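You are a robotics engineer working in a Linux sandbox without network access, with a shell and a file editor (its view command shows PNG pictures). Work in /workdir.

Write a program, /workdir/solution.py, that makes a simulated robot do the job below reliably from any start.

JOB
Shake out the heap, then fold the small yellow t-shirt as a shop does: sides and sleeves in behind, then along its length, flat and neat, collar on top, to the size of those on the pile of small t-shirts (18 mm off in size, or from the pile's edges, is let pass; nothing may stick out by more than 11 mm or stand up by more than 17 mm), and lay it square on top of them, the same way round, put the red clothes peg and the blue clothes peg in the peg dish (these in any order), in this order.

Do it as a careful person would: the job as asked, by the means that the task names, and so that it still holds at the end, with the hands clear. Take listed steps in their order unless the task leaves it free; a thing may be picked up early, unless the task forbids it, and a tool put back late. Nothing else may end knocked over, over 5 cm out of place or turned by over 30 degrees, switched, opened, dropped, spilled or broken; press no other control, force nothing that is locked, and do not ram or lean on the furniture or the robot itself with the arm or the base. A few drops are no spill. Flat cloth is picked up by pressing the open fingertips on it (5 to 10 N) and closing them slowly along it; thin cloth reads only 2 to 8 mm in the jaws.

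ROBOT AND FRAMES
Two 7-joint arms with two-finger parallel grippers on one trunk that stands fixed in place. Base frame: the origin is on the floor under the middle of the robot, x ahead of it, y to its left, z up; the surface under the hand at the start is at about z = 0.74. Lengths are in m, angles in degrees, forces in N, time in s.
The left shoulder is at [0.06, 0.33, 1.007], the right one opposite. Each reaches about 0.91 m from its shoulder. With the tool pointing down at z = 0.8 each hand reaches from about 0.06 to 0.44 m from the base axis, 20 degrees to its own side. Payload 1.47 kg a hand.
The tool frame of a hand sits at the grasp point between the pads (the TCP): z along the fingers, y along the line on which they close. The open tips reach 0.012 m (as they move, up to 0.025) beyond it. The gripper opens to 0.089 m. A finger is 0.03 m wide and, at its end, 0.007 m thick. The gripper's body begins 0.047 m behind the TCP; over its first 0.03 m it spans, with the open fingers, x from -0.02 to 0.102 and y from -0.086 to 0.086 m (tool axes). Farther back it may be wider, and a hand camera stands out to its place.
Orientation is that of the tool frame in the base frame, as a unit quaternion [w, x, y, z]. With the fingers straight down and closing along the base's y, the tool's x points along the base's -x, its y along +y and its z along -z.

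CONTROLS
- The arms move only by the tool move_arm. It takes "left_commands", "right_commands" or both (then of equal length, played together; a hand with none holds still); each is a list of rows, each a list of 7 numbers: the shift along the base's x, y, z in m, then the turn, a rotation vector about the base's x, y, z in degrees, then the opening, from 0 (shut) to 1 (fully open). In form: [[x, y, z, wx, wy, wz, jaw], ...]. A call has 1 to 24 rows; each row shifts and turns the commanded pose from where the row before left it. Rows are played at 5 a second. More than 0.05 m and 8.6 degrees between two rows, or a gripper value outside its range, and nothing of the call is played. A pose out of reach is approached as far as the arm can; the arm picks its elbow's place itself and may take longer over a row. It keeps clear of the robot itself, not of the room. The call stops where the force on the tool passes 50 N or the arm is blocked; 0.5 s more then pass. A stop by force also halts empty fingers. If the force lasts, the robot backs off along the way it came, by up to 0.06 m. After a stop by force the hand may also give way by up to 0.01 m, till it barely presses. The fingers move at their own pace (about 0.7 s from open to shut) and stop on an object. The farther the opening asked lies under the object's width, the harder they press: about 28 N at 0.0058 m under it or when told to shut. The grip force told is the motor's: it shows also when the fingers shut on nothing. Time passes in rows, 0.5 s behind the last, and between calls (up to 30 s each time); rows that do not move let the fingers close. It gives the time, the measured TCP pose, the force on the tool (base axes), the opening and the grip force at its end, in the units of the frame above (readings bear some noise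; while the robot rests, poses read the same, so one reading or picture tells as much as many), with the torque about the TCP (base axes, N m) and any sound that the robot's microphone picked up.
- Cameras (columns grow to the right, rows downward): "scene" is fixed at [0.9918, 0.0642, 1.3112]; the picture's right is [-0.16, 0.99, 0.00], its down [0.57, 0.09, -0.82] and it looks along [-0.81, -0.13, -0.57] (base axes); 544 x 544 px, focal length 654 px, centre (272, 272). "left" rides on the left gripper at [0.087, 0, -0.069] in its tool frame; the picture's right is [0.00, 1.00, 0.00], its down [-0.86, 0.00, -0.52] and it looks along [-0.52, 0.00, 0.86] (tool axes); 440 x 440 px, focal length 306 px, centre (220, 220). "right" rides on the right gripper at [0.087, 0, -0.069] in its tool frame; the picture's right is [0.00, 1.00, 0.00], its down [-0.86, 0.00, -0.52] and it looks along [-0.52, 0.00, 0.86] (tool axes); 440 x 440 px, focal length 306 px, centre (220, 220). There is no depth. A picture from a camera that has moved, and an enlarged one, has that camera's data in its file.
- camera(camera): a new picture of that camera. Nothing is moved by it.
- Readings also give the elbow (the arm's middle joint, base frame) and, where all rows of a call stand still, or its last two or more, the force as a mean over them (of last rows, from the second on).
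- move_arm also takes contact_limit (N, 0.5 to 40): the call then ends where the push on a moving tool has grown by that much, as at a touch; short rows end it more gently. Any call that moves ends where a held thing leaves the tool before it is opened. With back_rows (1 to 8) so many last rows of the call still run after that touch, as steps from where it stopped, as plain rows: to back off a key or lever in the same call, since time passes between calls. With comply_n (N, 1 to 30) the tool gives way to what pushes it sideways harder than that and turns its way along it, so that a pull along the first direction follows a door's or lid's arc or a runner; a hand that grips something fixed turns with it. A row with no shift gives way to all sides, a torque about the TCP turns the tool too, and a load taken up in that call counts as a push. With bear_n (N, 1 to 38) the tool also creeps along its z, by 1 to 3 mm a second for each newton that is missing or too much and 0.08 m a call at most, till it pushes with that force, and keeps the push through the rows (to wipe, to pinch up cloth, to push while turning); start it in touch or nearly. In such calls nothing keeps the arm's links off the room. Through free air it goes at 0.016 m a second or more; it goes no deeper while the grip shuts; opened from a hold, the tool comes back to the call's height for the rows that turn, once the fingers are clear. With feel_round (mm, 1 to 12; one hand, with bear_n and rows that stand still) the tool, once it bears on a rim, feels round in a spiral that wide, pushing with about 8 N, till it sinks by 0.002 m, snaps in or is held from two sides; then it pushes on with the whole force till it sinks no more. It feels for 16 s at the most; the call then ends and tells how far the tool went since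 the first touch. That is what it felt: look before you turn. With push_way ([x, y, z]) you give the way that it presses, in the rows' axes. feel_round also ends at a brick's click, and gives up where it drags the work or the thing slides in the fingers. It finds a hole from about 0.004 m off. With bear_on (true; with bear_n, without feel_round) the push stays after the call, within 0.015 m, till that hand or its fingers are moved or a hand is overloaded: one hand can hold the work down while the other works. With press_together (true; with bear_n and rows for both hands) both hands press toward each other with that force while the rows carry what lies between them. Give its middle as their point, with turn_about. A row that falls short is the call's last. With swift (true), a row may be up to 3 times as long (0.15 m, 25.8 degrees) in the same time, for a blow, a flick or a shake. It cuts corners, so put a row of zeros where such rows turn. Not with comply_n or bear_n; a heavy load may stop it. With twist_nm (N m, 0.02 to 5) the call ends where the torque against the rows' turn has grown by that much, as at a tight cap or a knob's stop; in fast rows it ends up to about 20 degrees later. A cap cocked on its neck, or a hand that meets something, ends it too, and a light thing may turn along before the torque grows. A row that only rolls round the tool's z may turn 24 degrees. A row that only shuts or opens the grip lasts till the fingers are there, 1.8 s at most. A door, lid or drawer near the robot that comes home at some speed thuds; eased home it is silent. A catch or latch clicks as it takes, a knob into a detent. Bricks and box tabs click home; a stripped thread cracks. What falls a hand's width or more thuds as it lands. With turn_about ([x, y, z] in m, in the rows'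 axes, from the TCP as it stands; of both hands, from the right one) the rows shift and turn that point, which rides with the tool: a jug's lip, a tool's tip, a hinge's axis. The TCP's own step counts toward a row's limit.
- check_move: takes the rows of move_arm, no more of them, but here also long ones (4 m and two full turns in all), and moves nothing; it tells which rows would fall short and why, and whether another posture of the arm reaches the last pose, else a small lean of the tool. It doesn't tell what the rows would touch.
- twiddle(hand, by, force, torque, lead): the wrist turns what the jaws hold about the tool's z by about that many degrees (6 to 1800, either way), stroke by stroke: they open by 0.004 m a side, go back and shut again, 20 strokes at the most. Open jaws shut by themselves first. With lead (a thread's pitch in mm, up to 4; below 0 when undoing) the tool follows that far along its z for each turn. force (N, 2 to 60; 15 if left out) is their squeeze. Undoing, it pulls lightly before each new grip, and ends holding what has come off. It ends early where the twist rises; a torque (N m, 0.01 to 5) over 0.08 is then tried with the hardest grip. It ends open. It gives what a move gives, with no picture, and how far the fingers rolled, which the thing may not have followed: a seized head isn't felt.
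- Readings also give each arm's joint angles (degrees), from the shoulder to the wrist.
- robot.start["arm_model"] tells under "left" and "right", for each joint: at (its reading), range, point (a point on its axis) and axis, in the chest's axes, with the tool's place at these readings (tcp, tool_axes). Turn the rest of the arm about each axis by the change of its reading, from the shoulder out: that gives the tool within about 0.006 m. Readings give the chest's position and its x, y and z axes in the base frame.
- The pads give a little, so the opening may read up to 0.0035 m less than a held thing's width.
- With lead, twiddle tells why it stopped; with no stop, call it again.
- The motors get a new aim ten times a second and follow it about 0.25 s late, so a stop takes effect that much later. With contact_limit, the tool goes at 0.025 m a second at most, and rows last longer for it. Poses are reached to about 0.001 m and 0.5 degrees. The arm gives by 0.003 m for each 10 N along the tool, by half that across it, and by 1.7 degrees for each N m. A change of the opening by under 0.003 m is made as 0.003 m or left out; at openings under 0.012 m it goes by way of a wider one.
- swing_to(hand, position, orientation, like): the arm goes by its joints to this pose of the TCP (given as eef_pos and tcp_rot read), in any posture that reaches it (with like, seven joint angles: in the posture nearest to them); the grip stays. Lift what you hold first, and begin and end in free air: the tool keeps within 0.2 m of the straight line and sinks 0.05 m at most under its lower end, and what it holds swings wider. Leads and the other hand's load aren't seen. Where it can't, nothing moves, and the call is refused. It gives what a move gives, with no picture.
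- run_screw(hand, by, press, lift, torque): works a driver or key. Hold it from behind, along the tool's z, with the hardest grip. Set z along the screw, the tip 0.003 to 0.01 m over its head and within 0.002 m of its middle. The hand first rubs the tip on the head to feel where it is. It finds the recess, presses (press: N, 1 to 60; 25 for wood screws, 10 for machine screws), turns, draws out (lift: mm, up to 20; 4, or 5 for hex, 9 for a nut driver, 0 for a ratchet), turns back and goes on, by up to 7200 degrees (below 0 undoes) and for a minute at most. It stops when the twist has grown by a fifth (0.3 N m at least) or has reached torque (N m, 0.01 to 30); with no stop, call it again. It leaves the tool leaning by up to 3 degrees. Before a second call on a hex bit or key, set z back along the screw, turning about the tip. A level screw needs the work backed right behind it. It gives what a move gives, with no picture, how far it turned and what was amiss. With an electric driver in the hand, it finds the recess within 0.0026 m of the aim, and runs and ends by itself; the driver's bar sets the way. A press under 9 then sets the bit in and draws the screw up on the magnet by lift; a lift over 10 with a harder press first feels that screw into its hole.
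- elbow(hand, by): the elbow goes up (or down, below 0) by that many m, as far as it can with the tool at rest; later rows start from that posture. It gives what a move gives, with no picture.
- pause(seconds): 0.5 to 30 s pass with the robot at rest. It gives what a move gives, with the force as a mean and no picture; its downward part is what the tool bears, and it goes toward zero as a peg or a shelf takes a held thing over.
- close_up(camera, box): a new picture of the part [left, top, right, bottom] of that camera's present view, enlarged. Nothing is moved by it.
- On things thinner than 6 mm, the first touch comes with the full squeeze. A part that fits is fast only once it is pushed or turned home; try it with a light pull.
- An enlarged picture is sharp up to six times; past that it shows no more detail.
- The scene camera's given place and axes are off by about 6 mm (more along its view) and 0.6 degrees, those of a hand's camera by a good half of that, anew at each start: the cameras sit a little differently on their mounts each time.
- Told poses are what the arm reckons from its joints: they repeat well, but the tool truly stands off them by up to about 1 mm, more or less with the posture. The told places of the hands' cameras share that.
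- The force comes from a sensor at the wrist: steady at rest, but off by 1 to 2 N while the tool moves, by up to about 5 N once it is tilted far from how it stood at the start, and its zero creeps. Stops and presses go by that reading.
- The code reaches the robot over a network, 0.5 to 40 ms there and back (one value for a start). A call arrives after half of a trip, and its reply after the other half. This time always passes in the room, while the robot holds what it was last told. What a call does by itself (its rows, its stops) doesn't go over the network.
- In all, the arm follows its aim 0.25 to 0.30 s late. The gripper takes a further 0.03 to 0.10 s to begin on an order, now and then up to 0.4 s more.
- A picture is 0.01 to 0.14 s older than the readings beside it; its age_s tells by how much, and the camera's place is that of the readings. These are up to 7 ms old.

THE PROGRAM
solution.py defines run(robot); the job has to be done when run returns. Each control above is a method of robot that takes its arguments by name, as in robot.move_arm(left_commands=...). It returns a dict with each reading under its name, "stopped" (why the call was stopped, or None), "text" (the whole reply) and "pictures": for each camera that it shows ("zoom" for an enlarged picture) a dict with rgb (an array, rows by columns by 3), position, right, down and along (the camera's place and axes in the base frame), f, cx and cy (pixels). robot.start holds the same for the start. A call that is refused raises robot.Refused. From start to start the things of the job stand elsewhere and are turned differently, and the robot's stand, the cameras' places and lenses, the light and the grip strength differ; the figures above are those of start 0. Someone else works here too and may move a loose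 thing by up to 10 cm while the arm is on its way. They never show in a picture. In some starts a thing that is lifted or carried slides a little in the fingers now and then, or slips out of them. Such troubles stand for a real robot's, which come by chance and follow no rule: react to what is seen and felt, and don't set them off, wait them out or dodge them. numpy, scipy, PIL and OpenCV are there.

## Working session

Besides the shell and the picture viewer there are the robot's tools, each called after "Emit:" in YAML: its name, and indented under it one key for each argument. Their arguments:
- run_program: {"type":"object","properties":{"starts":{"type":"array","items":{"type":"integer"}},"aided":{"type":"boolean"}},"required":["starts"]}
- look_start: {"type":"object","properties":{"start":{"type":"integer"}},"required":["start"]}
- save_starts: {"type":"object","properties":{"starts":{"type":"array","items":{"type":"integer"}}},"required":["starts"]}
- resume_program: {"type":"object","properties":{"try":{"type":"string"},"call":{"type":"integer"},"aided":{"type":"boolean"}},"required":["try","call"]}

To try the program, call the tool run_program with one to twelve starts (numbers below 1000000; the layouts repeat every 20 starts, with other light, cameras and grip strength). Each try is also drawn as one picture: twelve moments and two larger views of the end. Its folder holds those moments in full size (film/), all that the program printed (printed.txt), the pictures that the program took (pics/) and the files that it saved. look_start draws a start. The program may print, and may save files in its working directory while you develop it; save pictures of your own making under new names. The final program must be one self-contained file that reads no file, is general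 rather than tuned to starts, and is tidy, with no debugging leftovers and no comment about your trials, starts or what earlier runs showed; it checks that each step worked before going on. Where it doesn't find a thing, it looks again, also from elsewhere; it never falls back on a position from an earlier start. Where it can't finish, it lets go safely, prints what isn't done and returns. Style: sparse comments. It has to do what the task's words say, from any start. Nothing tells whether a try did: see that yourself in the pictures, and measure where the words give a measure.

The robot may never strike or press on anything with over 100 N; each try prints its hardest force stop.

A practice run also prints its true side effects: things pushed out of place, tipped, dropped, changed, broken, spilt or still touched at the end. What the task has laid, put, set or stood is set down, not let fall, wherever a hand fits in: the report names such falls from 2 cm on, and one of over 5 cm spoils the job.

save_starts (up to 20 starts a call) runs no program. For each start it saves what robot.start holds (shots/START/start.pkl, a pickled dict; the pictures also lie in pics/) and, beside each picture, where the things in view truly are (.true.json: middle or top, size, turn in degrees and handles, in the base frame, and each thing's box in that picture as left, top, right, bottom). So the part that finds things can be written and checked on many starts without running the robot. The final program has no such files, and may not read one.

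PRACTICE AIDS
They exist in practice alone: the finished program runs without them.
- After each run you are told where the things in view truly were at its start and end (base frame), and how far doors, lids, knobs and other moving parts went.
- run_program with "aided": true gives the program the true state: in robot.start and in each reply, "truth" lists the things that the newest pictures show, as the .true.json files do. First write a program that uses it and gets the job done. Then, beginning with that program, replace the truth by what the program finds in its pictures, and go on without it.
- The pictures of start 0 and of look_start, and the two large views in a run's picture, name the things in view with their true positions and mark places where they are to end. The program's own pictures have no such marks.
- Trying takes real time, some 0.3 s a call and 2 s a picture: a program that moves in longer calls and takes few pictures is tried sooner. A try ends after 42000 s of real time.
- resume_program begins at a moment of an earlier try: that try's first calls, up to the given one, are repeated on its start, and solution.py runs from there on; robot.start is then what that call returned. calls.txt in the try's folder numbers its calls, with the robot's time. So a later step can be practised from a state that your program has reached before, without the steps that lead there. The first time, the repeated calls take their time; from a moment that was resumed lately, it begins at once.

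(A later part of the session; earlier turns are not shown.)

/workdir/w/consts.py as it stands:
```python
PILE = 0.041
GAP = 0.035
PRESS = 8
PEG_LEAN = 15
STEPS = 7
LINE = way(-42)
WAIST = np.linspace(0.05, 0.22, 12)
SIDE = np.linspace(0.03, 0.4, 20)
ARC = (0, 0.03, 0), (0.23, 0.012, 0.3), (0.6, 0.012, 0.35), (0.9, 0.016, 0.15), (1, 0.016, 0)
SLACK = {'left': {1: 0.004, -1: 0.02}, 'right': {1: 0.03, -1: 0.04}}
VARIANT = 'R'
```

Emit:
run_program:
  starts: [200,201,202,203,204,205,206,207,208,209]
  aided: true

```text
start 200: the program ran to its end; ended at 19 s after 17 calls; force stops 0; side effects: none; picture: runs/019_start200/film.png
truly, at the start (base frame, m): small yellow t-shirt middle [0.487, -0.196, 0.776], its own corners (two of the hem, then the upper outer ends) [[0.404, -0.187, 0.742], [0.495, -0.17, 0.742], [0.505, -0.298, 0.741], [0.43, -0.123, 0.741]], the middle of its top edge [0.583, -0.26, 0.742], 17% lying open; red clothes peg middle [0.326, 0.133, 0.745], turned -81.0 degrees; peg dish top [0.506, 0.143, 0.744], turned -83.0 degrees; blue clothes peg middle [0.399, 0.149, 0.745], turned -88.0 degrees; peg dish middle [0.506, 0.143, 0.754], turned -83.0 degrees; small folded green t-shirt middle [0.536, -0.534, 0.771], turned -86.0 degrees
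truly, at the end (base frame, m): small yellow t-shirt middle [0.487, -0.196, 0.776], its own corners (two of the hem, then the upper outer ends) [[0.404, -0.187, 0.742], [0.495, -0.17, 0.742], [0.505, -0.298, 0.741], [0.43, -0.123, 0.741]], the middle of its top edge [0.583, -0.26, 0.742], 17% lying open; red clothes peg middle [0.326, 0.133, 0.745], turned -81.0 degrees; peg dish top [0.506, 0.143, 0.744], turned -83.0 degrees; blue clothes peg middle [0.399, 0.149, 0.745], turned -88.0 degrees; small folded green t-shirt middle [0.536, -0.534, 0.771], turned -86.0 degrees; small folded blue t-shirt middle [0.537, -0.54, 0.75], turned -89.0 degrees; small linen hamper middle [0.757, 0.176, 0.785], turned -62.0 degrees; peg dish middle [0.506, 0.143, 0.754], turned -83.0 degrees; red patch lead middle [0.606, -0.75, 0.743]

start 201: the program ran to its end; ended at 15 s after 15 calls; force stops 0; side effects: none; picture: runs/019_start201/film.png
truly, at the start (base frame, m): small yellow t-shirt middle [0.543, -0.314, 0.776], its own corners (two of the hem, then the upper outer ends) [[0.626, -0.323, 0.742], [0.535, -0.34, 0.742], [0.525, -0.213, 0.741], [0.6, -0.388, 0.741]], the middle of its top edge [0.447, -0.25, 0.742], 17% lying open; red clothes peg middle [0.386, 0.056, 0.745], turned -100.0 degrees; peg dish top [0.534, 0.08, 0.744], turned 175.0 degrees; blue clothes peg middle [0.436, 0.038, 0.745], turned -97.0 degrees; peg dish middle [0.534, 0.08, 0.754], turned 175.0 degrees; small linen hamper middle [0.748, 0.118, 0.785], turned -59.0 degrees; small folded green t-shirt middle [0.543, -0.671, 0.771], turned -97.0 degrees; small folded blue t-shirt middle [0.54, -0.686, 0.75], turned -100.0 degrees
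truly, at the end (base frame, m): small yellow t-shirt middle [0.543, -0.314, 0.776], its own corners (two of the hem, then the upper outer ends) [[0.626, -0.323, 0.742], [0.535, -0.34, 0.742], [0.525, -0.213, 0.741], [0.6, -0.388, 0.741]], the middle of its top edge [0.447, -0.25, 0.742], 17% lying open; red clothes peg middle [0.386, 0.056, 0.745], turned -100.0 degrees; peg dish top [0.534, 0.08, 0.744], turned 175.0 degrees; blue clothes peg middle [0.436, 0.038, 0.745], turned -97.0 degrees; small folded green t-shirt middle [0.543, -0.671, 0.771], turned -97.0 degrees; small folded blue t-shirt middle [0.54, -0.686, 0.75], turned -100.0 degrees; catalogue drawer p middle [0.546, 0.637, 0.891], slid to 0.0 (shut 0.0, open 0.264); small linen hamper middle [0.748, 0.118, 0.785], turned -59.0 degrees; catalogue drawer k middle [0.369, 0.637, 1.011], slid to 0.0 (shut 0.0, open 0.264); red patch lead middle [0.656, -0.849, 0.743]; peg dish middle [0.534, 0.08, 0.754], turned 175.0 degrees
truly, parts that move: catalogue drawer p slides from 0 (shut) to 264 (open) mm: 0 at the start, 0 to 0 on the way, 0 at the end; catalogue drawer k slides from 0 (shut) to 264 (open) mm: 0 at the start, 0 to 0 on the way, 0 at the end

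start 202: the program ran to its end; ended at 19 s after 17 calls; force stops 0; side effects: none; picture: runs/019_start202/film.png
truly, at the start (base frame, m): small yellow t-shirt middle [0.437, -0.296, 0.776], its own corners (two of the hem, then the upper outer ends) [[0.354, -0.287, 0.742], [0.445, -0.27, 0.742], [0.455, -0.398, 0.741], [0.38, -0.223, 0.741]], the middle of its top edge [0.533, -0.36, 0.742], 17% lying open; red clothes peg middle [0.264, 0.023, 0.745], turned -83.0 degrees; peg dish top [0.474, 0.031, 0.744], turned -93.0 degrees; blue clothes peg middle [0.327, 0.051, 0.745], turned -86.0 degrees; peg dish middle [0.474, 0.031, 0.754], turned -93.0 degrees; small linen hamper middle [0.7, 0.077, 0.785], turned -84.0 degrees; small folded green t-shirt middle [0.421, -0.639, 0.771], turned -100.0 degrees; small folded blue t-shirt middle [0.418, -0.654, 0.75], turned -102.0 degrees
truly, at the end (base frame, m): small yellow t-shirt middle [0.437, -0.296, 0.776], its own corners (two of the hem, then the upper outer ends) [[0.354, -0.287, 0.742], [0.445, -0.27, 0.742], [0.455, -0.398, 0.741], [0.38, -0.223, 0.741]], the middle of its top edge [0.533, -0.36, 0.742], 17% lying open; red clothes peg middle [0.264, 0.023, 0.745], turned -83.0 degrees; peg dish top [0.474, 0.031, 0.744], turned -93.0 degrees; blue clothes peg middle [0.327, 0.051, 0.745], turned -86.0 degrees; small folded green t-shirt middle [0.421, -0.639, 0.771], turned -100.0 degrees; small folded blue t-shirt middle [0.418, -0.654, 0.75], turned -102.0 degrees; catalogue drawer l middle [0.446, 0.637, 1.011], slid to 0.0 (shut 0.0, open 0.264); small linen hamper middle [0.7, 0.077, 0.785], turned -84.0 degrees; catalogue drawer p middle [0.446, 0.637, 0.891],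 slid to 0.0 (shut 0.0, open 0.264)
truly, parts that move: catalogue drawer l slides from 0 (shut) to 264 (open) mm: 0 at the start, 0 to 0 on the way, 0 at the end; catalogue drawer p slides from 0 (shut) to 264 (open) mm: 0 at the start, 0 to 0 on the way, 0 at the end

start 203: the program ran to its end; ended at 20 s after 17 calls; force stops 0; side effects: none; picture: runs/019_start203/film.png
truly, at the start (base frame, m): small yellow t-shirt middle [0.593, -0.314, 0.776], its own corners (two of the hem, then the upper outer ends) [[0.676, -0.323, 0.742], [0.584, -0.34, 0.742], [0.575, -0.213, 0.741], [0.65, -0.388, 0.741]], the middle of its top edge [0.497, -0.251, 0.742], 17% lying open; red clothes peg middle [0.408, 0.014, 0.745], turned -105.0 degrees; peg dish top [0.625, 0.014, 0.744], turned -65.0 degrees; blue clothes peg middle [0.489, 0.016, 0.745], turned -105.0 degrees; peg dish middle [0.625, 0.014, 0.754], turned -65.0 degrees
truly, at the end (base frame, m): small yellow t-shirt middle [0.593, -0.314, 0.776], its own corners (two of the hem, then the upper outer ends) [[0.676, -0.323, 0.742], [0.584, -0.34, 0.742], [0.575, -0.213, 0.741], [0.65, -0.388, 0.741]], the middle of its top edge [0.497, -0.251, 0.742], 17% lying open; red clothes peg middle [0.408, 0.014, 0.745], turned -105.0 degrees; peg dish top [0.625, 0.014, 0.744], turned -65.0 degrees; blue clothes peg middle [0.489, 0.016, 0.745], turned -105.0 degrees; small folded green t-shirt middle [0.61, -0.654, 0.771], turned -87.0 degrees; small folded blue t-shirt middle [0.611, -0.66, 0.75], turned -89.0 degrees; catalogue drawer k middle [0.419, 0.637, 1.011], slid to 0.0 (shut 0.0, open 0.264); catalogue drawer p middle [0.596, 0.637, 0.891], slid to 0.0 (shut 0.0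, open 0.264); red patch lead middle [0.706, -0.85, 0.743]; catalogue drawer o middle [0.419, 0.637, 0.891], slid to 0.0 (shut 0.0, open 0.264)
truly, parts that move: catalogue drawer k slides from 0 (shut) to 264 (open) mm: 0 at the start, 0 to 0 on the way, 0 at the end; catalogue drawer p slides from 0 (shut) to 264 (open) mm: 0 at the start, 0 to 0 on the way, 0 at the end; catalogue drawer o slides from 0 (shut) to 264 (open) mm: 0 at the start, 0 to 0 on the way, 0 at the end

start 204: the program ran to its end; ended at 21 s after 17 calls; force stops 0; side effects: none; picture: runs/019_start204/film.png
truly, at the start (base frame, m): small yellow t-shirt middle [0.593, -0.264, 0.776], its own corners (two of the hem, then the upper outer ends) [[0.676, -0.273, 0.742], [0.584, -0.29, 0.742], [0.575, -0.163, 0.741], [0.65, -0.338, 0.741]], the middle of its top edge [0.497, -0.201, 0.742], 17% lying open; red clothes peg middle [0.426, 0.084, 0.745], turned -69.0 degrees; peg dish top [0.619, 0.113, 0.744], turned -81.0 degrees; blue clothes peg middle [0.481, 0.094, 0.745], turned -82.0 degrees; peg dish middle [0.619, 0.113, 0.754], turned -81.0 degrees
truly, at the end (base frame, m): small yellow t-shirt middle [0.593, -0.264, 0.776], its own corners (two of the hem, then the upper outer ends) [[0.676, -0.273, 0.742], [0.584, -0.29, 0.742], [0.575, -0.163, 0.741], [0.65, -0.338, 0.741]], the middle of its top edge [0.497, -0.201, 0.742], 17% lying open; red clothes peg middle [0.426, 0.084, 0.745], turned -69.0 degrees; peg dish top [0.619, 0.113, 0.744], turned -81.0 degrees; blue clothes peg middle [0.481, 0.094, 0.745], turned -82.0 degrees; small folded green t-shirt middle [0.606, -0.613, 0.771], turned -79.0 degrees; small folded blue t-shirt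 middle [0.608, -0.614, 0.75], turned -81.0 degrees; peg dish middle [0.619, 0.113, 0.754], turned -81.0 degrees; red patch lead middle [0.706, -0.8, 0.743]; small linen hamper middle [0.853, 0.142, 0.785], turned -116.0 degrees

start 205: the program ran to its end; ended at 19 s after 17 calls; force stops 0; side effects: none; picture: runs/019_start205/film.png
truly, at the start (base frame, m): small yellow t-shirt middle [0.643, -0.314, 0.776], its own corners (two of the hem, then the upper outer ends) [[0.726, -0.323, 0.742], [0.634, -0.34, 0.742], [0.625, -0.213, 0.741], [0.7, -0.388, 0.741]], the middle of its top edge [0.547, -0.251, 0.742], 17% lying open; red clothes peg middle [0.467, 0.004, 0.745], turned -74.0 degrees; peg dish top [0.692, 0.014, 0.744], turned 162.0 degrees; blue clothes peg middle [0.521, 0.035, 0.745], turned -94.0 degrees
truly, at the end (base frame, m): small yellow t-shirt middle [0.643, -0.314, 0.776], its own corners (two of the hem, then the upper outer ends) [[0.726, -0.323, 0.742], [0.634, -0.34, 0.742], [0.625, -0.213, 0.741], [0.7, -0.388, 0.741]], the middle of its top edge [0.547, -0.251, 0.742], 17% lying open; red clothes peg middle [0.467, 0.004, 0.745], turned -74.0 degrees; peg dish top [0.692, 0.014, 0.744], turned 162.0 degrees; blue clothes peg middle [0.521, 0.035, 0.745], turned -94.0 degrees; small folded green t-shirt middle [0.607, -0.649, 0.771], turned -87.0 degrees; small folded blue t-shirt middle [0.608, -0.655, 0.75], turned -89.0 degrees; catalogue drawer k middle [0.469, 0.637, 1.011], slid to 0.0 (shut 0.0, open 0.264); catalogue drawer p middle [0.646, 0.637, 0.891], slid to 0.0 (shut 0.0, open 0.264); catalogue drawer o middle [0.469, 0.637, 0.891], slid to 0.0 (shut 0.0, open 0.264); red patch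 lead middle [0.756, -0.85, 0.743]
truly, parts that move: catalogue drawer k slides from 0 (shut) to 264 (open) mm: 0 at the start, 0 to 0 on the way, 0 at the end; catalogue drawer p slides from 0 (shut) to 264 (open) mm: 0 at the start, 0 to 0 on the way, 0 at the end; catalogue drawer o slides from 0 (shut) to 264 (open) mm: 0 at the start, 0 to 0 on the way, 0 at the end

start 206: the program ran to its end; ended at 19 s after 17 calls; force stops 0; side effects: none; picture: runs/019_start206/film.png
truly, at the start (base frame, m): small yellow t-shirt middle [0.643, -0.314, 0.776], its own corners (two of the hem, then the upper outer ends) [[0.726, -0.323, 0.742], [0.634, -0.34, 0.742], [0.625, -0.213, 0.741], [0.7, -0.388, 0.741]], the middle of its top edge [0.547, -0.251, 0.742], 17% lying open; red clothes peg middle [0.481, 0.015, 0.745], turned -107.0 degrees; peg dish top [0.636, 0.06, 0.744], turned -107.0 degrees; blue clothes peg middle [0.537, 0.058, 0.745], turned -78.0 degrees; peg dish middle [0.636, 0.06, 0.754], turned -107.0 degrees
truly, at the end (base frame, m): small yellow t-shirt middle [0.643, -0.314, 0.776], its own corners (two of the hem, then the upper outer ends) [[0.726, -0.323, 0.742], [0.634, -0.34, 0.742], [0.625, -0.213, 0.741], [0.7, -0.388, 0.741]], the middle of its top edge [0.547, -0.251, 0.742], 17% lying open; red clothes peg middle [0.481, 0.015, 0.745], turned -107.0 degrees; peg dish top [0.636, 0.06, 0.744], turned -107.0 degrees; blue clothes peg middle [0.537, 0.058, 0.745], turned -78.0 degrees; small folded green t-shirt middle [0.647, -0.671, 0.771], turned -82.0 degrees; small folded blue t-shirt middle [0.65, -0.673, 0.75], turned -84.0 degrees; catalogue drawer k middle [0.469, 0.637, 1.011], slid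 to 0.0 (shut 0.0, open 0.264); catalogue drawer p middle [0.646, 0.637, 0.891], slid to 0.0 (shut 0.0, open 0.264); catalogue drawer o middle [0.469, 0.637, 0.891], slid to 0.0 (shut 0.0, open 0.264); red patch lead middle [0.756, -0.85, 0.743]; peg dish middle [0.636, 0.06, 0.754], turned -107.0 degrees
truly, parts that move: catalogue drawer k slides from 0 (shut) to 264 (open) mm: 0 at the start, 0 to 0 on the way, 0 at the end; catalogue drawer p slides from 0 (shut) to 264 (open) mm: 0 at the start, 0 to 0 on the way, 0 at the end; catalogue drawer o slides from 0 (shut) to 264 (open) mm: 0 at the start, 0 to 0 on the way, 0 at the end

start 207: the program ran to its end; ended at 15 s after 15 calls; force stops 0; side effects: none; picture: runs/019_start207/film.png
truly, at the start (base frame, m): small yellow t-shirt middle [0.487, -0.296, 0.776], its own corners (two of the hem, then the upper outer ends) [[0.404, -0.287, 0.742], [0.495, -0.27, 0.742], [0.505, -0.398, 0.741], [0.43, -0.223, 0.741]], the middle of its top edge [0.583, -0.36, 0.742], 17% lying open; red clothes peg middle [0.327, 0.02, 0.745], turned -88.0 degrees; peg dish top [0.526, 0.069, 0.744], turned -171.0 degrees; blue clothes peg middle [0.382, 0.03, 0.745], turned -77.0 degrees; peg dish middle [0.526, 0.069, 0.754], turned -171.0 degrees; small linen hamper middle [0.726, 0.117, 0.785], turned -103.0 degrees
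truly, at the end (base frame, m): small yellow t-shirt middle [0.487, -0.296, 0.776], its own corners (two of the hem, then the upper outer ends) [[0.404, -0.287, 0.742], [0.495, -0.27, 0.742], [0.505, -0.398, 0.741], [0.43, -0.223, 0.741]], the middle of its top edge [0.583, -0.36, 0.742], 17% lying open; red clothes peg middle [0.327, 0.02, 0.745], turned -88.0 degrees; peg dish top [0.526, 0.069, 0.744], turned -171.0 degrees; blue clothes peg middle [0.382, 0.03, 0.745], turned -77.0 degrees; small folded green t-shirt middle [0.516, -0.658, 0.771], turned -99.0 degrees; small folded blue t-shirt middle [0.513, -0.673, 0.75], turned -101.0 degrees; catalogue drawer l middle [0.496, 0.637, 1.011], slid to 0.0 (shut 0.0, open 0.264); small linen hamper middle [0.726, 0.117, 0.785], turned -103.0 degrees; catalogue drawer p middle [0.496, 0.637, 0.891], slid to 0.0 (shut 0.0, open 0.264); red patch lead middle [0.606, -0.85, 0.743]; peg dish middle [0.526, 0.069, 0.754], turned -171.0 degrees; catalogue drawer k middle [0.319, 0.637, 1.011], slid to 0.0 (shut 0.0, open 0.264)
truly, parts that move: catalogue drawer l slides from 0 (shut) to 264 (open) mm: 0 at the start, 0 to 0 on the way, 0 at the end; catalogue drawer p slides from 0 (shut) to 264 (open) mm: 0 at the start, 0 to 0 on the way, 0 at the end; catalogue drawer k slides from 0 (shut) to 264 (open) mm: 0 at the start, 0 to 0 on the way, 0 at the end

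start 208: the program ran to its end; ended at 18 s after 15 calls; force stops 0; side effects: none; picture: runs/019_start208/film.png
truly, at the start (base frame, m): small yellow t-shirt middle [0.493, -0.264, 0.776], its own corners (two of the hem, then the upper outer ends) [[0.576, -0.273, 0.742], [0.484, -0.29, 0.742], [0.475, -0.163, 0.741], [0.55, -0.338, 0.741]], the middle of its top edge [0.397, -0.201, 0.742], 17% lying open; red clothes peg middle [0.339, 0.095, 0.745], turned -96.0 degrees; peg dish top [0.492, 0.05, 0.744], turned -77.0 degrees; blue clothes peg middle [0.384, 0.099, 0.745], turned -92.0 degrees; peg dish middle [0.492, 0.05, 0.754], turned -77.0 degrees; small linen hamper middle [0.729, 0.145, 0.785], turned -100.0 degrees
truly, at the end (base frame, m): small yellow t-shirt middle [0.493, -0.264, 0.776], its own corners (two of the hem, then the upper outer ends) [[0.576, -0.273, 0.742], [0.484, -0.29, 0.742], [0.475, -0.163, 0.741], [0.55, -0.338, 0.741]], the middle of its top edge [0.397, -0.201, 0.742], 17% lying open; red clothes peg middle [0.339, 0.095, 0.745], turned -96.0 degrees; peg dish top [0.492, 0.05, 0.744], turned -77.0 degrees; blue clothes peg middle [0.384, 0.099, 0.745], turned -92.0 degrees; small folded green t-shirt middle [0.504, -0.587, 0.771], turned -74.0 degrees; small folded blue t-shirt middle [0.507, -0.589, 0.75], turned -76.0 degrees; small linen hamper middle [0.729, 0.145, 0.785], turned -100.0 degrees; red patch lead middle [0.606, -0.8, 0.743]; peg dish middle [0.492, 0.05, 0.754], turned -77.0 degrees

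start 209: the program ran to its end; ended at 19 s after 17 calls; force stops 0; side effects: none; picture: runs/019_start209/film.png
truly, at the start (base frame, m): small yellow t-shirt middle [0.637, -0.296, 0.776], its own corners (two of the hem, then the upper outer ends) [[0.554, -0.287, 0.742], [0.645, -0.27, 0.742], [0.655, -0.398, 0.741], [0.58, -0.223, 0.741]], the middle of its top edge [0.733, -0.36, 0.742], 17% lying open; red clothes peg middle [0.481, 0.034, 0.745], turned -93.0 degrees; peg dish top [0.643, 0.001, 0.744], turned -5.0 degrees; blue clothes peg middle [0.536, 0.026, 0.745], turned -95.0 degrees
truly, at the end (base frame, m): small yellow t-shirt middle [0.637, -0.296, 0.776], its own corners (two of the hem, then the upper outer ends) [[0.554, -0.287, 0.742], [0.645, -0.27, 0.742], [0.655, -0.398, 0.741], [0.58, -0.223, 0.741]], the middle of its top edge [0.733, -0.36, 0.742], 17% lying open; red clothes peg middle [0.481, 0.034, 0.745], turned -93.0 degrees; peg dish top [0.643, 0.001, 0.744], turned -5.0 degrees; blue clothes peg middle [0.536, 0.026, 0.745], turned -95.0 degrees; small folded green t-shirt middle [0.609, -0.644, 0.771], turned -77.0 degrees; small folded blue t-shirt middle [0.611, -0.646, 0.75], turned -80.0 degrees; catalogue drawer k middle [0.469, 0.637, 1.011], slid to 0.0 (shut 0.0, open 0.264); catalogue drawer p middle [0.646, 0.637, 0.891], slid to 0.0 (shut 0.0, open 0.264); catalogue drawer o middle [0.469, 0.637, 0.891], slid to 0.0 (shut 0.0, open 0.264)
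truly, parts that move: catalogue drawer k slides from 0 (shut) to 264 (open) mm: 0 at the start, 0 to 0 on the way, 0 at the end; catalogue drawer p slides from 0 (shut) to 264 (open) mm: 0 at the start, 0 to 0 on the way, 0 at the end; catalogue drawer o slides from 0 (shut) to 264 (open) mm: 0 at the start, 0 to 0 on the way, 0 at the end
```

Emit:
run_program:
  starts: [210,211,212,213,214,215,216,217,218,219]
  aided: true

```text
start 210: the program ran to its end; ended at 18 s after 17 calls; force stops 0; side effects: none; picture: runs/020_start210/film.png
truly, at the start (base frame, m): small yellow t-shirt middle [0.543, -0.214, 0.776], its own corners (two of the hem, then the upper outer ends) [[0.626, -0.223, 0.742], [0.534, -0.24, 0.742], [0.525, -0.113, 0.741], [0.6, -0.288, 0.741]], the middle of its top edge [0.447, -0.151, 0.742], 17% lying open; red clothes peg middle [0.36, 0.113, 0.745], turned -95.0 degrees; peg dish top [0.534, 0.117, 0.744], turned -103.0 degrees; blue clothes peg middle [0.426, 0.128, 0.745], turned -95.0 degrees; peg dish middle [0.534, 0.117, 0.754], turned -103.0 degrees; small linen hamper middle [0.762, 0.213, 0.785], turned -115.0 degrees
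truly, at the end (base frame, m): small yellow t-shirt middle [0.543, -0.214, 0.776], its own corners (two of the hem, then the upper outer ends) [[0.626, -0.223, 0.742], [0.534, -0.24, 0.742], [0.525, -0.113, 0.741], [0.6, -0.288, 0.741]], the middle of its top edge [0.447, -0.151, 0.742], 17% lying open; red clothes peg middle [0.36, 0.113, 0.745], turned -95.0 degrees; peg dish top [0.534, 0.117, 0.744], turned -103.0 degrees; blue clothes peg middle [0.426, 0.128, 0.745], turned -95.0 degrees; small folded green t-shirt middle [0.513, -0.555, 0.771], turned -75.0 degrees; small folded blue t-shirt middle [0.516, -0.557, 0.75], turned -78.0 degrees; small linen hamper middle [0.762, 0.213, 0.785], turned -115.0 degrees; peg dish middle [0.534, 0.117, 0.754], turned -103.0 degrees; red patch lead middle [0.656, -0.75, 0.743]

start 211: the program ran to its end; ended at 19 s after 17 calls; force stops 0; side effects: none; picture: runs/020_start211/film.png
truly, at the start (base frame, m): small yellow t-shirt middle [0.643, -0.314, 0.776], its own corners (two of the hem, then the upper outer ends) [[0.726, -0.323, 0.742], [0.634, -0.34, 0.742], [0.625, -0.213, 0.741], [0.7, -0.388, 0.741]], the middle of its top edge [0.547, -0.251, 0.742], 17% lying open; red clothes peg middle [0.464, 0.012, 0.745], turned -99.0 degrees; peg dish top [0.628, 0.033, 0.744], turned -127.0 degrees; blue clothes peg middle [0.519, 0.031, 0.745], turned -71.0 degrees; peg dish middle [0.628, 0.033, 0.754], turned -127.0 degrees
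truly, at the end (base frame, m): small yellow t-shirt middle [0.643, -0.314, 0.776], its own corners (two of the hem, then the upper outer ends) [[0.726, -0.323, 0.742], [0.634, -0.34, 0.742], [0.625, -0.213, 0.741], [0.7, -0.388, 0.741]], the middle of its top edge [0.547, -0.251, 0.742], 17% lying open; red clothes peg middle [0.464, 0.012, 0.745], turned -99.0 degrees; peg dish top [0.628, 0.033, 0.744], turned -127.0 degrees; blue clothes peg middle [0.519, 0.031, 0.745], turned -71.0 degrees; small folded green t-shirt middle [0.612, -0.695, 0.771], turned -70.0 degrees; small folded blue t-shirt middle [0.615, -0.698, 0.75], turned -73.0 degrees; catalogue drawer k middle [0.469, 0.637, 1.011], slid to 0.0 (shut 0.0, open 0.264); catalogue drawer p middle [0.646, 0.637, 0.891], slid to 0.0 (shut 0.0, open 0.264); catalogue drawer o middle [0.469, 0.637, 0.891], slid to 0.0 (shut 0.0, open 0.264); red patch lead middle [0.756, -0.85, 0.743]; peg dish middle [0.628, 0.033, 0.754], turned -127.0 degrees
truly, parts that move: catalogue drawer k slides from 0 (shut) to 264 (open) mm: 0 at the start, 0 to 0 on the way, 0 at the end; catalogue drawer p slides from 0 (shut) to 264 (open) mm: 0 at the start, 0 to 0 on the way, 0 at the end; catalogue drawer o slides from 0 (shut) to 264 (open) mm: 0 at the start, 0 to 0 on the way, 0 at the end

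start 212: the program ran to its end; ended at 20 s after 17 calls; force stops 0; side effects: none; picture: runs/020_start212/film.png
truly, at the start (base frame, m): small yellow t-shirt middle [0.637, -0.246, 0.776], its own corners (two of the hem, then the upper outer ends) [[0.554, -0.237, 0.742], [0.645, -0.22, 0.742], [0.655, -0.348, 0.741], [0.58, -0.173, 0.741]], the middle of its top edge [0.733, -0.31, 0.742], 17% lying open; red clothes peg middle [0.48, 0.102, 0.745], turned -91.0 degrees; peg dish top [0.632, 0.053, 0.744], turned -71.0 degrees; blue clothes peg middle [0.53, 0.105, 0.745], turned -90.0 degrees; peg dish middle [0.632, 0.053, 0.754], turned -71.0 degrees
truly, at the end (base frame, m): small yellow t-shirt middle [0.637, -0.246, 0.776], its own corners (two of the hem, then the upper outer ends) [[0.554, -0.237, 0.742], [0.645, -0.22, 0.742], [0.655, -0.348, 0.741], [0.58, -0.173, 0.741]], the middle of its top edge [0.733, -0.31, 0.742], 17% lying open; red clothes peg middle [0.48, 0.102, 0.745], turned -91.0 degrees; peg dish top [0.632, 0.053, 0.744], turned -71.0 degrees; blue clothes peg middle [0.53, 0.105, 0.745], turned -90.0 degrees; small folded green t-shirt middle [0.678, -0.606, 0.771], turned -70.0 degrees; small folded blue t-shirt middle [0.681, -0.61, 0.75], turned -72.0 degrees; red patch lead middle [0.756, -0.8, 0.743]; catalogue drawer k middle [0.469, 0.687, 1.011], slid to 0.0 (shut 0.0, open 0.264); peg dish middle [0.632, 0.053, 0.754], turned -71.0 degrees; catalogue drawer p middle [0.646, 0.687, 0.891], slid to 0.0 (shut 0.0, open 0.264)
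truly, parts that move: catalogue drawer k slides from 0 (shut) to 264 (open) mm: 0 at the start, 0 to 0 on the way, 0 at the end; catalogue drawer p slides from 0 (shut) to 264 (open) mm: 0 at the start, 0 to 0 on the way, 0 at the end

start 213: the program ran to its end; ended at 19 s after 17 calls; force stops 0; side effects: none; picture: runs/020_start213/film.png
truly, at the start (base frame, m): small yellow t-shirt middle [0.443, -0.314, 0.776], its own corners (two of the hem, then the upper outer ends) [[0.526, -0.323, 0.742], [0.435, -0.34, 0.742], [0.425, -0.213, 0.741], [0.5, -0.388, 0.741]], the middle of its top edge [0.347, -0.25, 0.742], 17% lying open; red clothes peg middle [0.258, 0.057, 0.745], turned -111.0 degrees; peg dish top [0.445, 0.044, 0.744], turned -105.0 degrees; blue clothes peg middle [0.352, 0.038, 0.745], turned -92.0 degrees; peg dish middle [0.445, 0.044, 0.754], turned -105.0 degrees; small linen hamper middle [0.696, 0.065, 0.785], turned -77.0 degrees
truly, at the end (base frame, m): small yellow t-shirt middle [0.443, -0.314, 0.776], its own corners (two of the hem, then the upper outer ends) [[0.526, -0.323, 0.742], [0.435, -0.34, 0.742], [0.425, -0.213, 0.741], [0.5, -0.388, 0.741]], the middle of its top edge [0.347, -0.25, 0.742], 17% lying open; red clothes peg middle [0.258, 0.057, 0.745], turned -111.0 degrees; peg dish top [0.445, 0.044, 0.744], turned -105.0 degrees; blue clothes peg middle [0.352, 0.038, 0.745], turned -92.0 degrees; small folded green t-shirt middle [0.406, -0.664, 0.771], turned -85.0 degrees; small folded blue t-shirt middle [0.408, -0.669, 0.75], turned -88.0 degrees; catalogue drawer h middle [0.446, 0.637, 1.131], slid to 0.0 (shut 0.0, open 0.264); catalogue drawer l middle [0.446, 0.637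, 1.011], slid to 0.0 (shut 0.0, open 0.264); catalogue drawer d middle [0.446, 0.637, 1.251], slid to 0.0 (shut 0.0, open 0.264); small linen hamper middle [0.696, 0.065, 0.785], turned -77.0 degrees; catalogue drawer p middle [0.446, 0.637, 0.891], slid to 0.0 (shut 0.0, open 0.264); red patch lead middle [0.556, -0.849, 0.743]
truly, parts that move: catalogue drawer h slides from 0 (shut) to 264 (open) mm: 0 at the start, 0 to 0 on the way, 0 at the end; catalogue drawer l slides from 0 (shut) to 264 (open) mm: 0 at the start, 0 to 0 on the way, 0 at the end; catalogue drawer p slides from 0 (shut) to 264 (open) mm: 0 at the start, 0 to 0 on the way, 0 at the end; catalogue drawer d slides from 0 (shut) to 264 (open) mm: 0 at the start, 0 to 0 on the way, 0 at the end

start 214: the program ran to its end; ended at 17 s after 15 calls; force stops 0; side effects: none; picture: runs/020_start214/film.png
truly, at the start (base frame, m): small yellow t-shirt middle [0.493, -0.214, 0.776], its own corners (two of the hem, then the upper outer ends) [[0.576, -0.223, 0.742], [0.484, -0.24, 0.742], [0.475, -0.113, 0.741], [0.55, -0.288, 0.741]], the middle of its top edge [0.397, -0.151, 0.742], 17% lying open; red clothes peg middle [0.326, 0.117, 0.745], turned -76.0 degrees; peg dish top [0.461, 0.207, 0.744], turned 91.0 degrees; blue clothes peg middle [0.373, 0.154, 0.745], turned -88.0 degrees; peg dish middle [0.461, 0.207, 0.754], turned 91.0 degrees
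truly, at the end (base frame, m): small yellow t-shirt middle [0.493, -0.214, 0.776], its own corners (two of the hem, then the upper outer ends) [[0.576, -0.223, 0.742], [0.484, -0.24, 0.742], [0.475, -0.113, 0.741], [0.55, -0.288, 0.741]], the middle of its top edge [0.397, -0.151, 0.742], 17% lying open; red clothes peg middle [0.326, 0.117, 0.745], turned -76.0 degrees; peg dish top [0.461, 0.207, 0.744], turned 91.0 degrees; blue clothes peg middle [0.373, 0.154, 0.745], turned -88.0 degrees; small folded green t-shirt middle [0.473, -0.537, 0.771], turned -101.0 degrees; small folded blue t-shirt middle [0.469, -0.55, 0.75], turned -104.0 degrees; small linen hamper middle [0.745, 0.188, 0.785], turned -117.0 degrees; peg dish middle [0.461, 0.207, 0.754], turned 91.0 degrees

start 215: the program ran to its end; ended at 18 s after 17 calls; force stops 0; side effects: none; picture: runs/020_start215/film.png
truly, at the start (base frame, m): small yellow t-shirt middle [0.593, -0.314, 0.776], its own corners (two of the hem, then the upper outer ends) [[0.676, -0.323, 0.742], [0.584, -0.34, 0.742], [0.575, -0.213, 0.741], [0.65, -0.388, 0.741]], the middle of its top edge [0.497, -0.251, 0.742], 17% lying open; red clothes peg middle [0.427, 0.028, 0.745], turned -80.0 degrees; peg dish top [0.575, 0.093, 0.744], turned -153.0 degrees; blue clothes peg middle [0.481, 0.015, 0.745], turned -92.0 degrees; peg dish middle [0.575, 0.093, 0.754], turned -153.0 degrees; small linen hamper middle [0.766, 0.088, 0.785], turned -89.0 degrees
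truly, at the end (base frame, m): small yellow t-shirt middle [0.593, -0.314, 0.776], its own corners (two of the hem, then the upper outer ends) [[0.676, -0.323, 0.742], [0.584, -0.34, 0.742], [0.575, -0.213, 0.741], [0.65, -0.388, 0.741]], the middle of its top edge [0.497, -0.251, 0.742], 17% lying open; red clothes peg middle [0.427, 0.028, 0.745], turned -80.0 degrees; peg dish top [0.575, 0.093, 0.744], turned -153.0 degrees; blue clothes peg middle [0.481, 0.015, 0.745], turned -92.0 degrees; small folded green t-shirt middle [0.616, -0.697, 0.771], turned -79.0 degrees; small folded blue t-shirt middle [0.618, -0.699, 0.75], turned -81.0 degrees; catalogue drawer k middle [0.419, 0.637, 1.011], slid to 0.0 (shut 0.0, open 0.264); red patch lead middle [0.706, -0.85, 0.743]; catalogue drawer p middle [0.596, 0.637, 0.891], slid to 0.0 (shut 0.0, open 0.264); peg dish middle [0.575, 0.093, 0.754], turned -153.0 degrees; small linen hamper middle [0.766, 0.088, 0.785], turned -89.0 degrees; white patch lead middle [0.706, -0.91, 0.743]; catalogue drawer o middle [0.419, 0.637, 0.891], slid to 0.0 (shut 0.0, open 0.264); red patch plug middle [0.819, -0.833, 0.747], turned -90.0 degrees
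truly, parts that move: catalogue drawer k slides from 0 (shut) to 264 (open) mm: 0 at the start, 0 to 0 on the way, 0 at the end; catalogue drawer o slides from 0 (shut) to 264 (open) mm: 0 at the start, 0 to 0 on the way, 0 at the end; catalogue drawer p slides from 0 (shut) to 264 (open) mm: 0 at the start, 0 to 0 on the way, 0 at the end

start 216: the program ran to its end; ended at 19 s after 17 calls; force stops 0; side effects: none; picture: runs/020_start216/film.png
truly, at the start (base frame, m): small yellow t-shirt middle [0.637, -0.296, 0.776], its own corners (two of the hem, then the upper outer ends) [[0.554, -0.287, 0.742], [0.645, -0.27, 0.742], [0.655, -0.398, 0.741], [0.58, -0.223, 0.741]], the middle of its top edge [0.733, -0.36, 0.742], 17% lying open; red clothes peg middle [0.485, 0.01, 0.745], turned -85.0 degrees; peg dish top [0.631, 0.036, 0.744], turned -64.0 degrees; blue clothes peg middle [0.522, 0.041, 0.745], turned -90.0 degrees; peg dish middle [0.631, 0.036, 0.754], turned -64.0 degrees
truly, at the end (base frame, m): small yellow t-shirt middle [0.637, -0.296, 0.776], its own corners (two of the hem, then the upper outer ends) [[0.554, -0.287, 0.742], [0.645, -0.27, 0.742], [0.655, -0.398, 0.741], [0.58, -0.223, 0.741]], the middle of its top edge [0.733, -0.36, 0.742], 17% lying open; red clothes peg middle [0.485, 0.01, 0.745], turned -85.0 degrees; peg dish top [0.631, 0.036, 0.744], turned -64.0 degrees; blue clothes peg middle [0.522, 0.041, 0.745], turned -90.0 degrees; small folded green t-shirt middle [0.679, -0.662, 0.771], turned -108.0 degrees; small folded blue t-shirt middle [0.675, -0.67, 0.75], turned -111.0 degrees; catalogue drawer k middle [0.469, 0.637, 1.011], slid to 0.0 (shut 0.0, open 0.264); catalogue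 drawer p middle [0.646, 0.637, 0.891], slid to 0.0 (shut 0.0, open 0.264); red patch lead middle [0.756, -0.85, 0.743]; catalogue drawer o middle [0.469, 0.637, 0.891], slid to 0.0 (shut 0.0, open 0.264); peg dish middle [0.631, 0.036, 0.754], turned -64.0 degrees
truly, parts that move: catalogue drawer k slides from 0 (shut) to 264 (open) mm: 0 at the start, 0 to 0 on the way, 0 at the end; catalogue drawer p slides from 0 (shut) to 264 (open) mm: 0 at the start, 0 to 0 on the way, 0 at the end; catalogue drawer o slides from 0 (shut) to 264 (open) mm: 0 at the start, 0 to 0 on the way, 0 at the end

start 217: the program ran to its end; ended at 19 s after 17 calls; force stops 0; side effects: none; picture: runs/020_start217/film.png
truly, at the start (base frame, m): small yellow t-shirt middle [0.437, -0.196, 0.776], its own corners (two of the hem, then the upper outer ends) [[0.354, -0.187, 0.742], [0.445, -0.17, 0.742], [0.455, -0.298, 0.741], [0.38, -0.123, 0.741]], the middle of its top edge [0.533, -0.26, 0.742], 17% lying open; red clothes peg middle [0.286, 0.111, 0.745], turned -90.0 degrees; peg dish top [0.486, 0.14, 0.744], turned -115.0 degrees; blue clothes peg middle [0.32, 0.121, 0.745], turned -93.0 degrees; peg dish middle [0.486, 0.14, 0.754], turned -115.0 degrees; small linen hamper middle [0.701, 0.149, 0.785], turned -71.0 degrees
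truly, at the end (base frame, m): small yellow t-shirt middle [0.437, -0.196, 0.776], its own corners (two of the hem, then the upper outer ends) [[0.354, -0.187, 0.742], [0.445, -0.17, 0.742], [0.455, -0.298, 0.741], [0.38, -0.123, 0.741]], the middle of its top edge [0.533, -0.26, 0.742], 17% lying open; red clothes peg middle [0.286, 0.111, 0.745], turned -90.0 degrees; peg dish top [0.486, 0.14, 0.744], turned -115.0 degrees; blue clothes peg middle [0.32, 0.121, 0.745], turned -93.0 degrees; small folded green t-shirt middle [0.481, -0.561, 0.771], turned -100.0 degrees; small folded blue t-shirt middle [0.478, -0.575, 0.75], turned -103.0 degrees; small linen hamper middle [0.701, 0.149, 0.785], turned -71.0 degrees; peg dish middle [0.486, 0.14, 0.754], turned -115.0 degrees; red patch lead middle [0.556, -0.75, 0.743]

start 218: the program ran to its end; ended at 19 s after 17 calls; force stops 0; side effects: none; picture: runs/020_start218/film.png
truly, at the start (base frame, m): small yellow t-shirt middle [0.537, -0.296, 0.776], its own corners (two of the hem, then the upper outer ends) [[0.454, -0.287, 0.742], [0.545, -0.27, 0.742], [0.555, -0.398, 0.741], [0.48, -0.223, 0.741]], the middle of its top edge [0.633, -0.36, 0.742], 17% lying open; red clothes peg middle [0.382, 0.005, 0.745], turned -69.0 degrees; peg dish top [0.537, 0.042, 0.744], turned -91.0 degrees; blue clothes peg middle [0.442, 0.036, 0.745], turned -85.0 degrees; peg dish middle [0.537, 0.042, 0.754], turned -91.0 degrees; small linen hamper middle [0.796, 0.059, 0.785], turned -116.0 degrees
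truly, at the end (base frame, m): small yellow t-shirt middle [0.537, -0.296, 0.776], its own corners (two of the hem, then the upper outer ends) [[0.454, -0.287, 0.742], [0.545, -0.27, 0.742], [0.555, -0.398, 0.741], [0.48, -0.223, 0.741]], the middle of its top edge [0.633, -0.36, 0.742], 17% lying open; red clothes peg middle [0.382, 0.005, 0.745], turned -69.0 degrees; peg dish top [0.537, 0.042, 0.744], turned -91.0 degrees; blue clothes peg middle [0.442, 0.036, 0.745], turned -85.0 degrees; small folded green t-shirt middle [0.56, -0.694, 0.771], turned -92.0 degrees; small folded blue t-shirt middle [0.557, -0.704, 0.75], turned -94.0 degrees; catalogue drawer h middle [0.546, 0.637, 1.131], slid to 0.0 (shut 0.0, open 0.264); catalogue drawer l middle [0.546, 0.637, 1.011], slid to 0.0 (shut 0.0, open 0.264); catalogue drawer p middle [0.546, 0.637, 0.891], slid to 0.0 (shut 0.0, open 0.264); red patch lead middle [0.656, -0.85, 0.743]; catalogue drawer k middle [0.369, 0.637, 1.011], slid to 0.0 (shut 0.0, open 0.264); white patch lead middle [0.656, -0.91, 0.743]; peg dish middle [0.537, 0.042, 0.754], turned -91.0 degrees; red patch plug middle [0.769, -0.833, 0.747], turned -90.0 degrees
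truly, parts that move: catalogue drawer h slides from 0 (shut) to 264 (open) mm: 0 at the start, 0 to 0 on the way, 0 at the end; catalogue drawer l slides from 0 (shut) to 264 (open) mm: 0 at the start, 0 to 0 on the way, 0 at the end; catalogue drawer p slides from 0 (shut) to 264 (open) mm: 0 at the start, 0 to 0 on the way, 0 at the end; catalogue drawer k slides from 0 (shut) to 264 (open) mm: 0 at the start, 0 to 0 on the way, 0 at the end

start 219: the program ran to its end; ended at 18 s after 15 calls; force stops 0; side effects: none; picture: runs/020_start219/film.png
truly, at the start (base frame, m): small yellow t-shirt middle [0.487, -0.246, 0.776], its own corners (two of the hem, then the upper outer ends) [[0.404, -0.237, 0.742], [0.495, -0.22, 0.742], [0.505, -0.348, 0.741], [0.43, -0.173, 0.741]], the middle of its top edge [0.583, -0.31, 0.742], 17% lying open; red clothes peg middle [0.308, 0.094, 0.745], turned -56.0 degrees; peg dish top [0.501, 0.051, 0.744], turned -75.0 degrees; blue clothes peg middle [0.39, 0.061, 0.745], turned -95.0 degrees; peg dish middle [0.501, 0.051, 0.754], turned -75.0 degrees; small linen hamper middle [0.726, 0.11, 0.785], turned -118.0 degrees
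truly, at the end (base frame, m): small yellow t-shirt middle [0.487, -0.246, 0.776], its own corners (two of the hem, then the upper outer ends) [[0.404, -0.237, 0.742], [0.495, -0.22, 0.742], [0.505, -0.348, 0.741], [0.43, -0.173, 0.741]], the middle of its top edge [0.583, -0.31, 0.742], 17% lying open; red clothes peg middle [0.308, 0.094, 0.745], turned -56.0 degrees; peg dish top [0.501, 0.051, 0.744], turned -75.0 degrees; blue clothes peg middle [0.39, 0.061, 0.745], turned -95.0 degrees; small folded green t-shirt middle [0.459, -0.632, 0.771], turned -77.0 degrees; small folded blue t-shirt middle [0.462, -0.634, 0.75], turned -80.0 degrees; small linen hamper middle [0.726, 0.11, 0.785], turned -118.0 degrees; red patch lead middle [0.606, -0.8, 0.743]; peg dish middle [0.501, 0.051, 0.754], turned -75.0 degrees
```

```bash
cd /workdir; ls; ls w; ls runs | tail -50; cat w/mk.sh; wc -l w/*.py
```

```text
pics
runs
shots
solution.py
start0
w
a.png
arms.py
arms_old.py
arms_v1.py
b.png
consts.py
dbg.py
dbg_old.py
e1.py
e10.py
e11.py
e12.py
e2.py
e3.py
e4.py
e5.py
e6.py
e7.py
e8.py
e9.py
ends.py
fake.py
feas.py
head.py
job.py
job_v1.py
kin.py
last.py
lg.py
lib0.py
lib1.py
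lib2.py
mk.sh
mock.py
mock2.py
mock3.py
rowsview.py
rv.py
seg0.py
segt.py
sheet.py
st.py
starts0.png
starts1.png
starts2.png
starts3.png
t1.py
t_009.png
t_010.png
t_011.png
t_012.png
t_013.png
t_014.png
t_survey.py
tail.py
tri.py
util.py
vis.py
vis_old.py
vis_v1.py
008_start12
008_start14
008_start16
008_start19
008_start2
008_start4
008_start5
008_start7
008_start9
009_start2
010_start0
011_start2
012_start2
013_start2
014_start2
015_start2
016_start2
017_start2
018_start100
018_start102
018_start104
018_start105
018_start106
018_start109
018_start112
018_start113
018_start115
018_start116
018_start117
018_start118
019_start200
019_start201
019_start202
019_start203
019_start204
019_start205
019_start206
019_start207
019_start208
019_start209
020_start210
020_start211
020_start212
020_start213
020_start214
020_start215
020_start216
020_start217
020_start218
020_start219
cd /workdir/w; cat head.py consts.py dbg.py vis.py arms.py job.py ${1:-tail.py} > ../solution.py
   124 w/arms.py
   101 w/arms_old.py
   124 w/arms_v1.py
    11 w/consts.py
    35 w/dbg.py
    28 w/dbg_old.py
    13 w/e1.py
    46 w/e10.py
    46 w/e11.py
    65 w/e12.py
    13 w/e2.py
    55 w/e3.py
   107 w/e4.py
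   202 w/e5.py
    54 w/e6.py
    55 w/e7.py
    59 w/e8.py
    54 w/e9.py
    16 w/ends.py
    57 w/fake.py
    28 w/feas.py
    86 w/head.py
   524 w/job.py
   524 w/job_v1.py
    45 w/kin.py
    18 w/last.py
     9 w/lg.py
    62 w/lib0.py
    98 w/lib1.py
   129 w/lib2.py
    54 w/mock.py
     8 w/mock2.py
    47 w/mock3.py
    32 w/rowsview.py
    36 w/rv.py
    17 w/seg0.py
    18 w/segt.py
    14 w/sheet.py
    33 w/st.py
    11 w/t1.py
    12 w/t_survey.py
    15 w/tail.py
    19 w/tri.py
    26 w/util.py
   189 w/vis.py
    79 w/vis_old.py
   189 w/vis_v1.py
  3587 total
```

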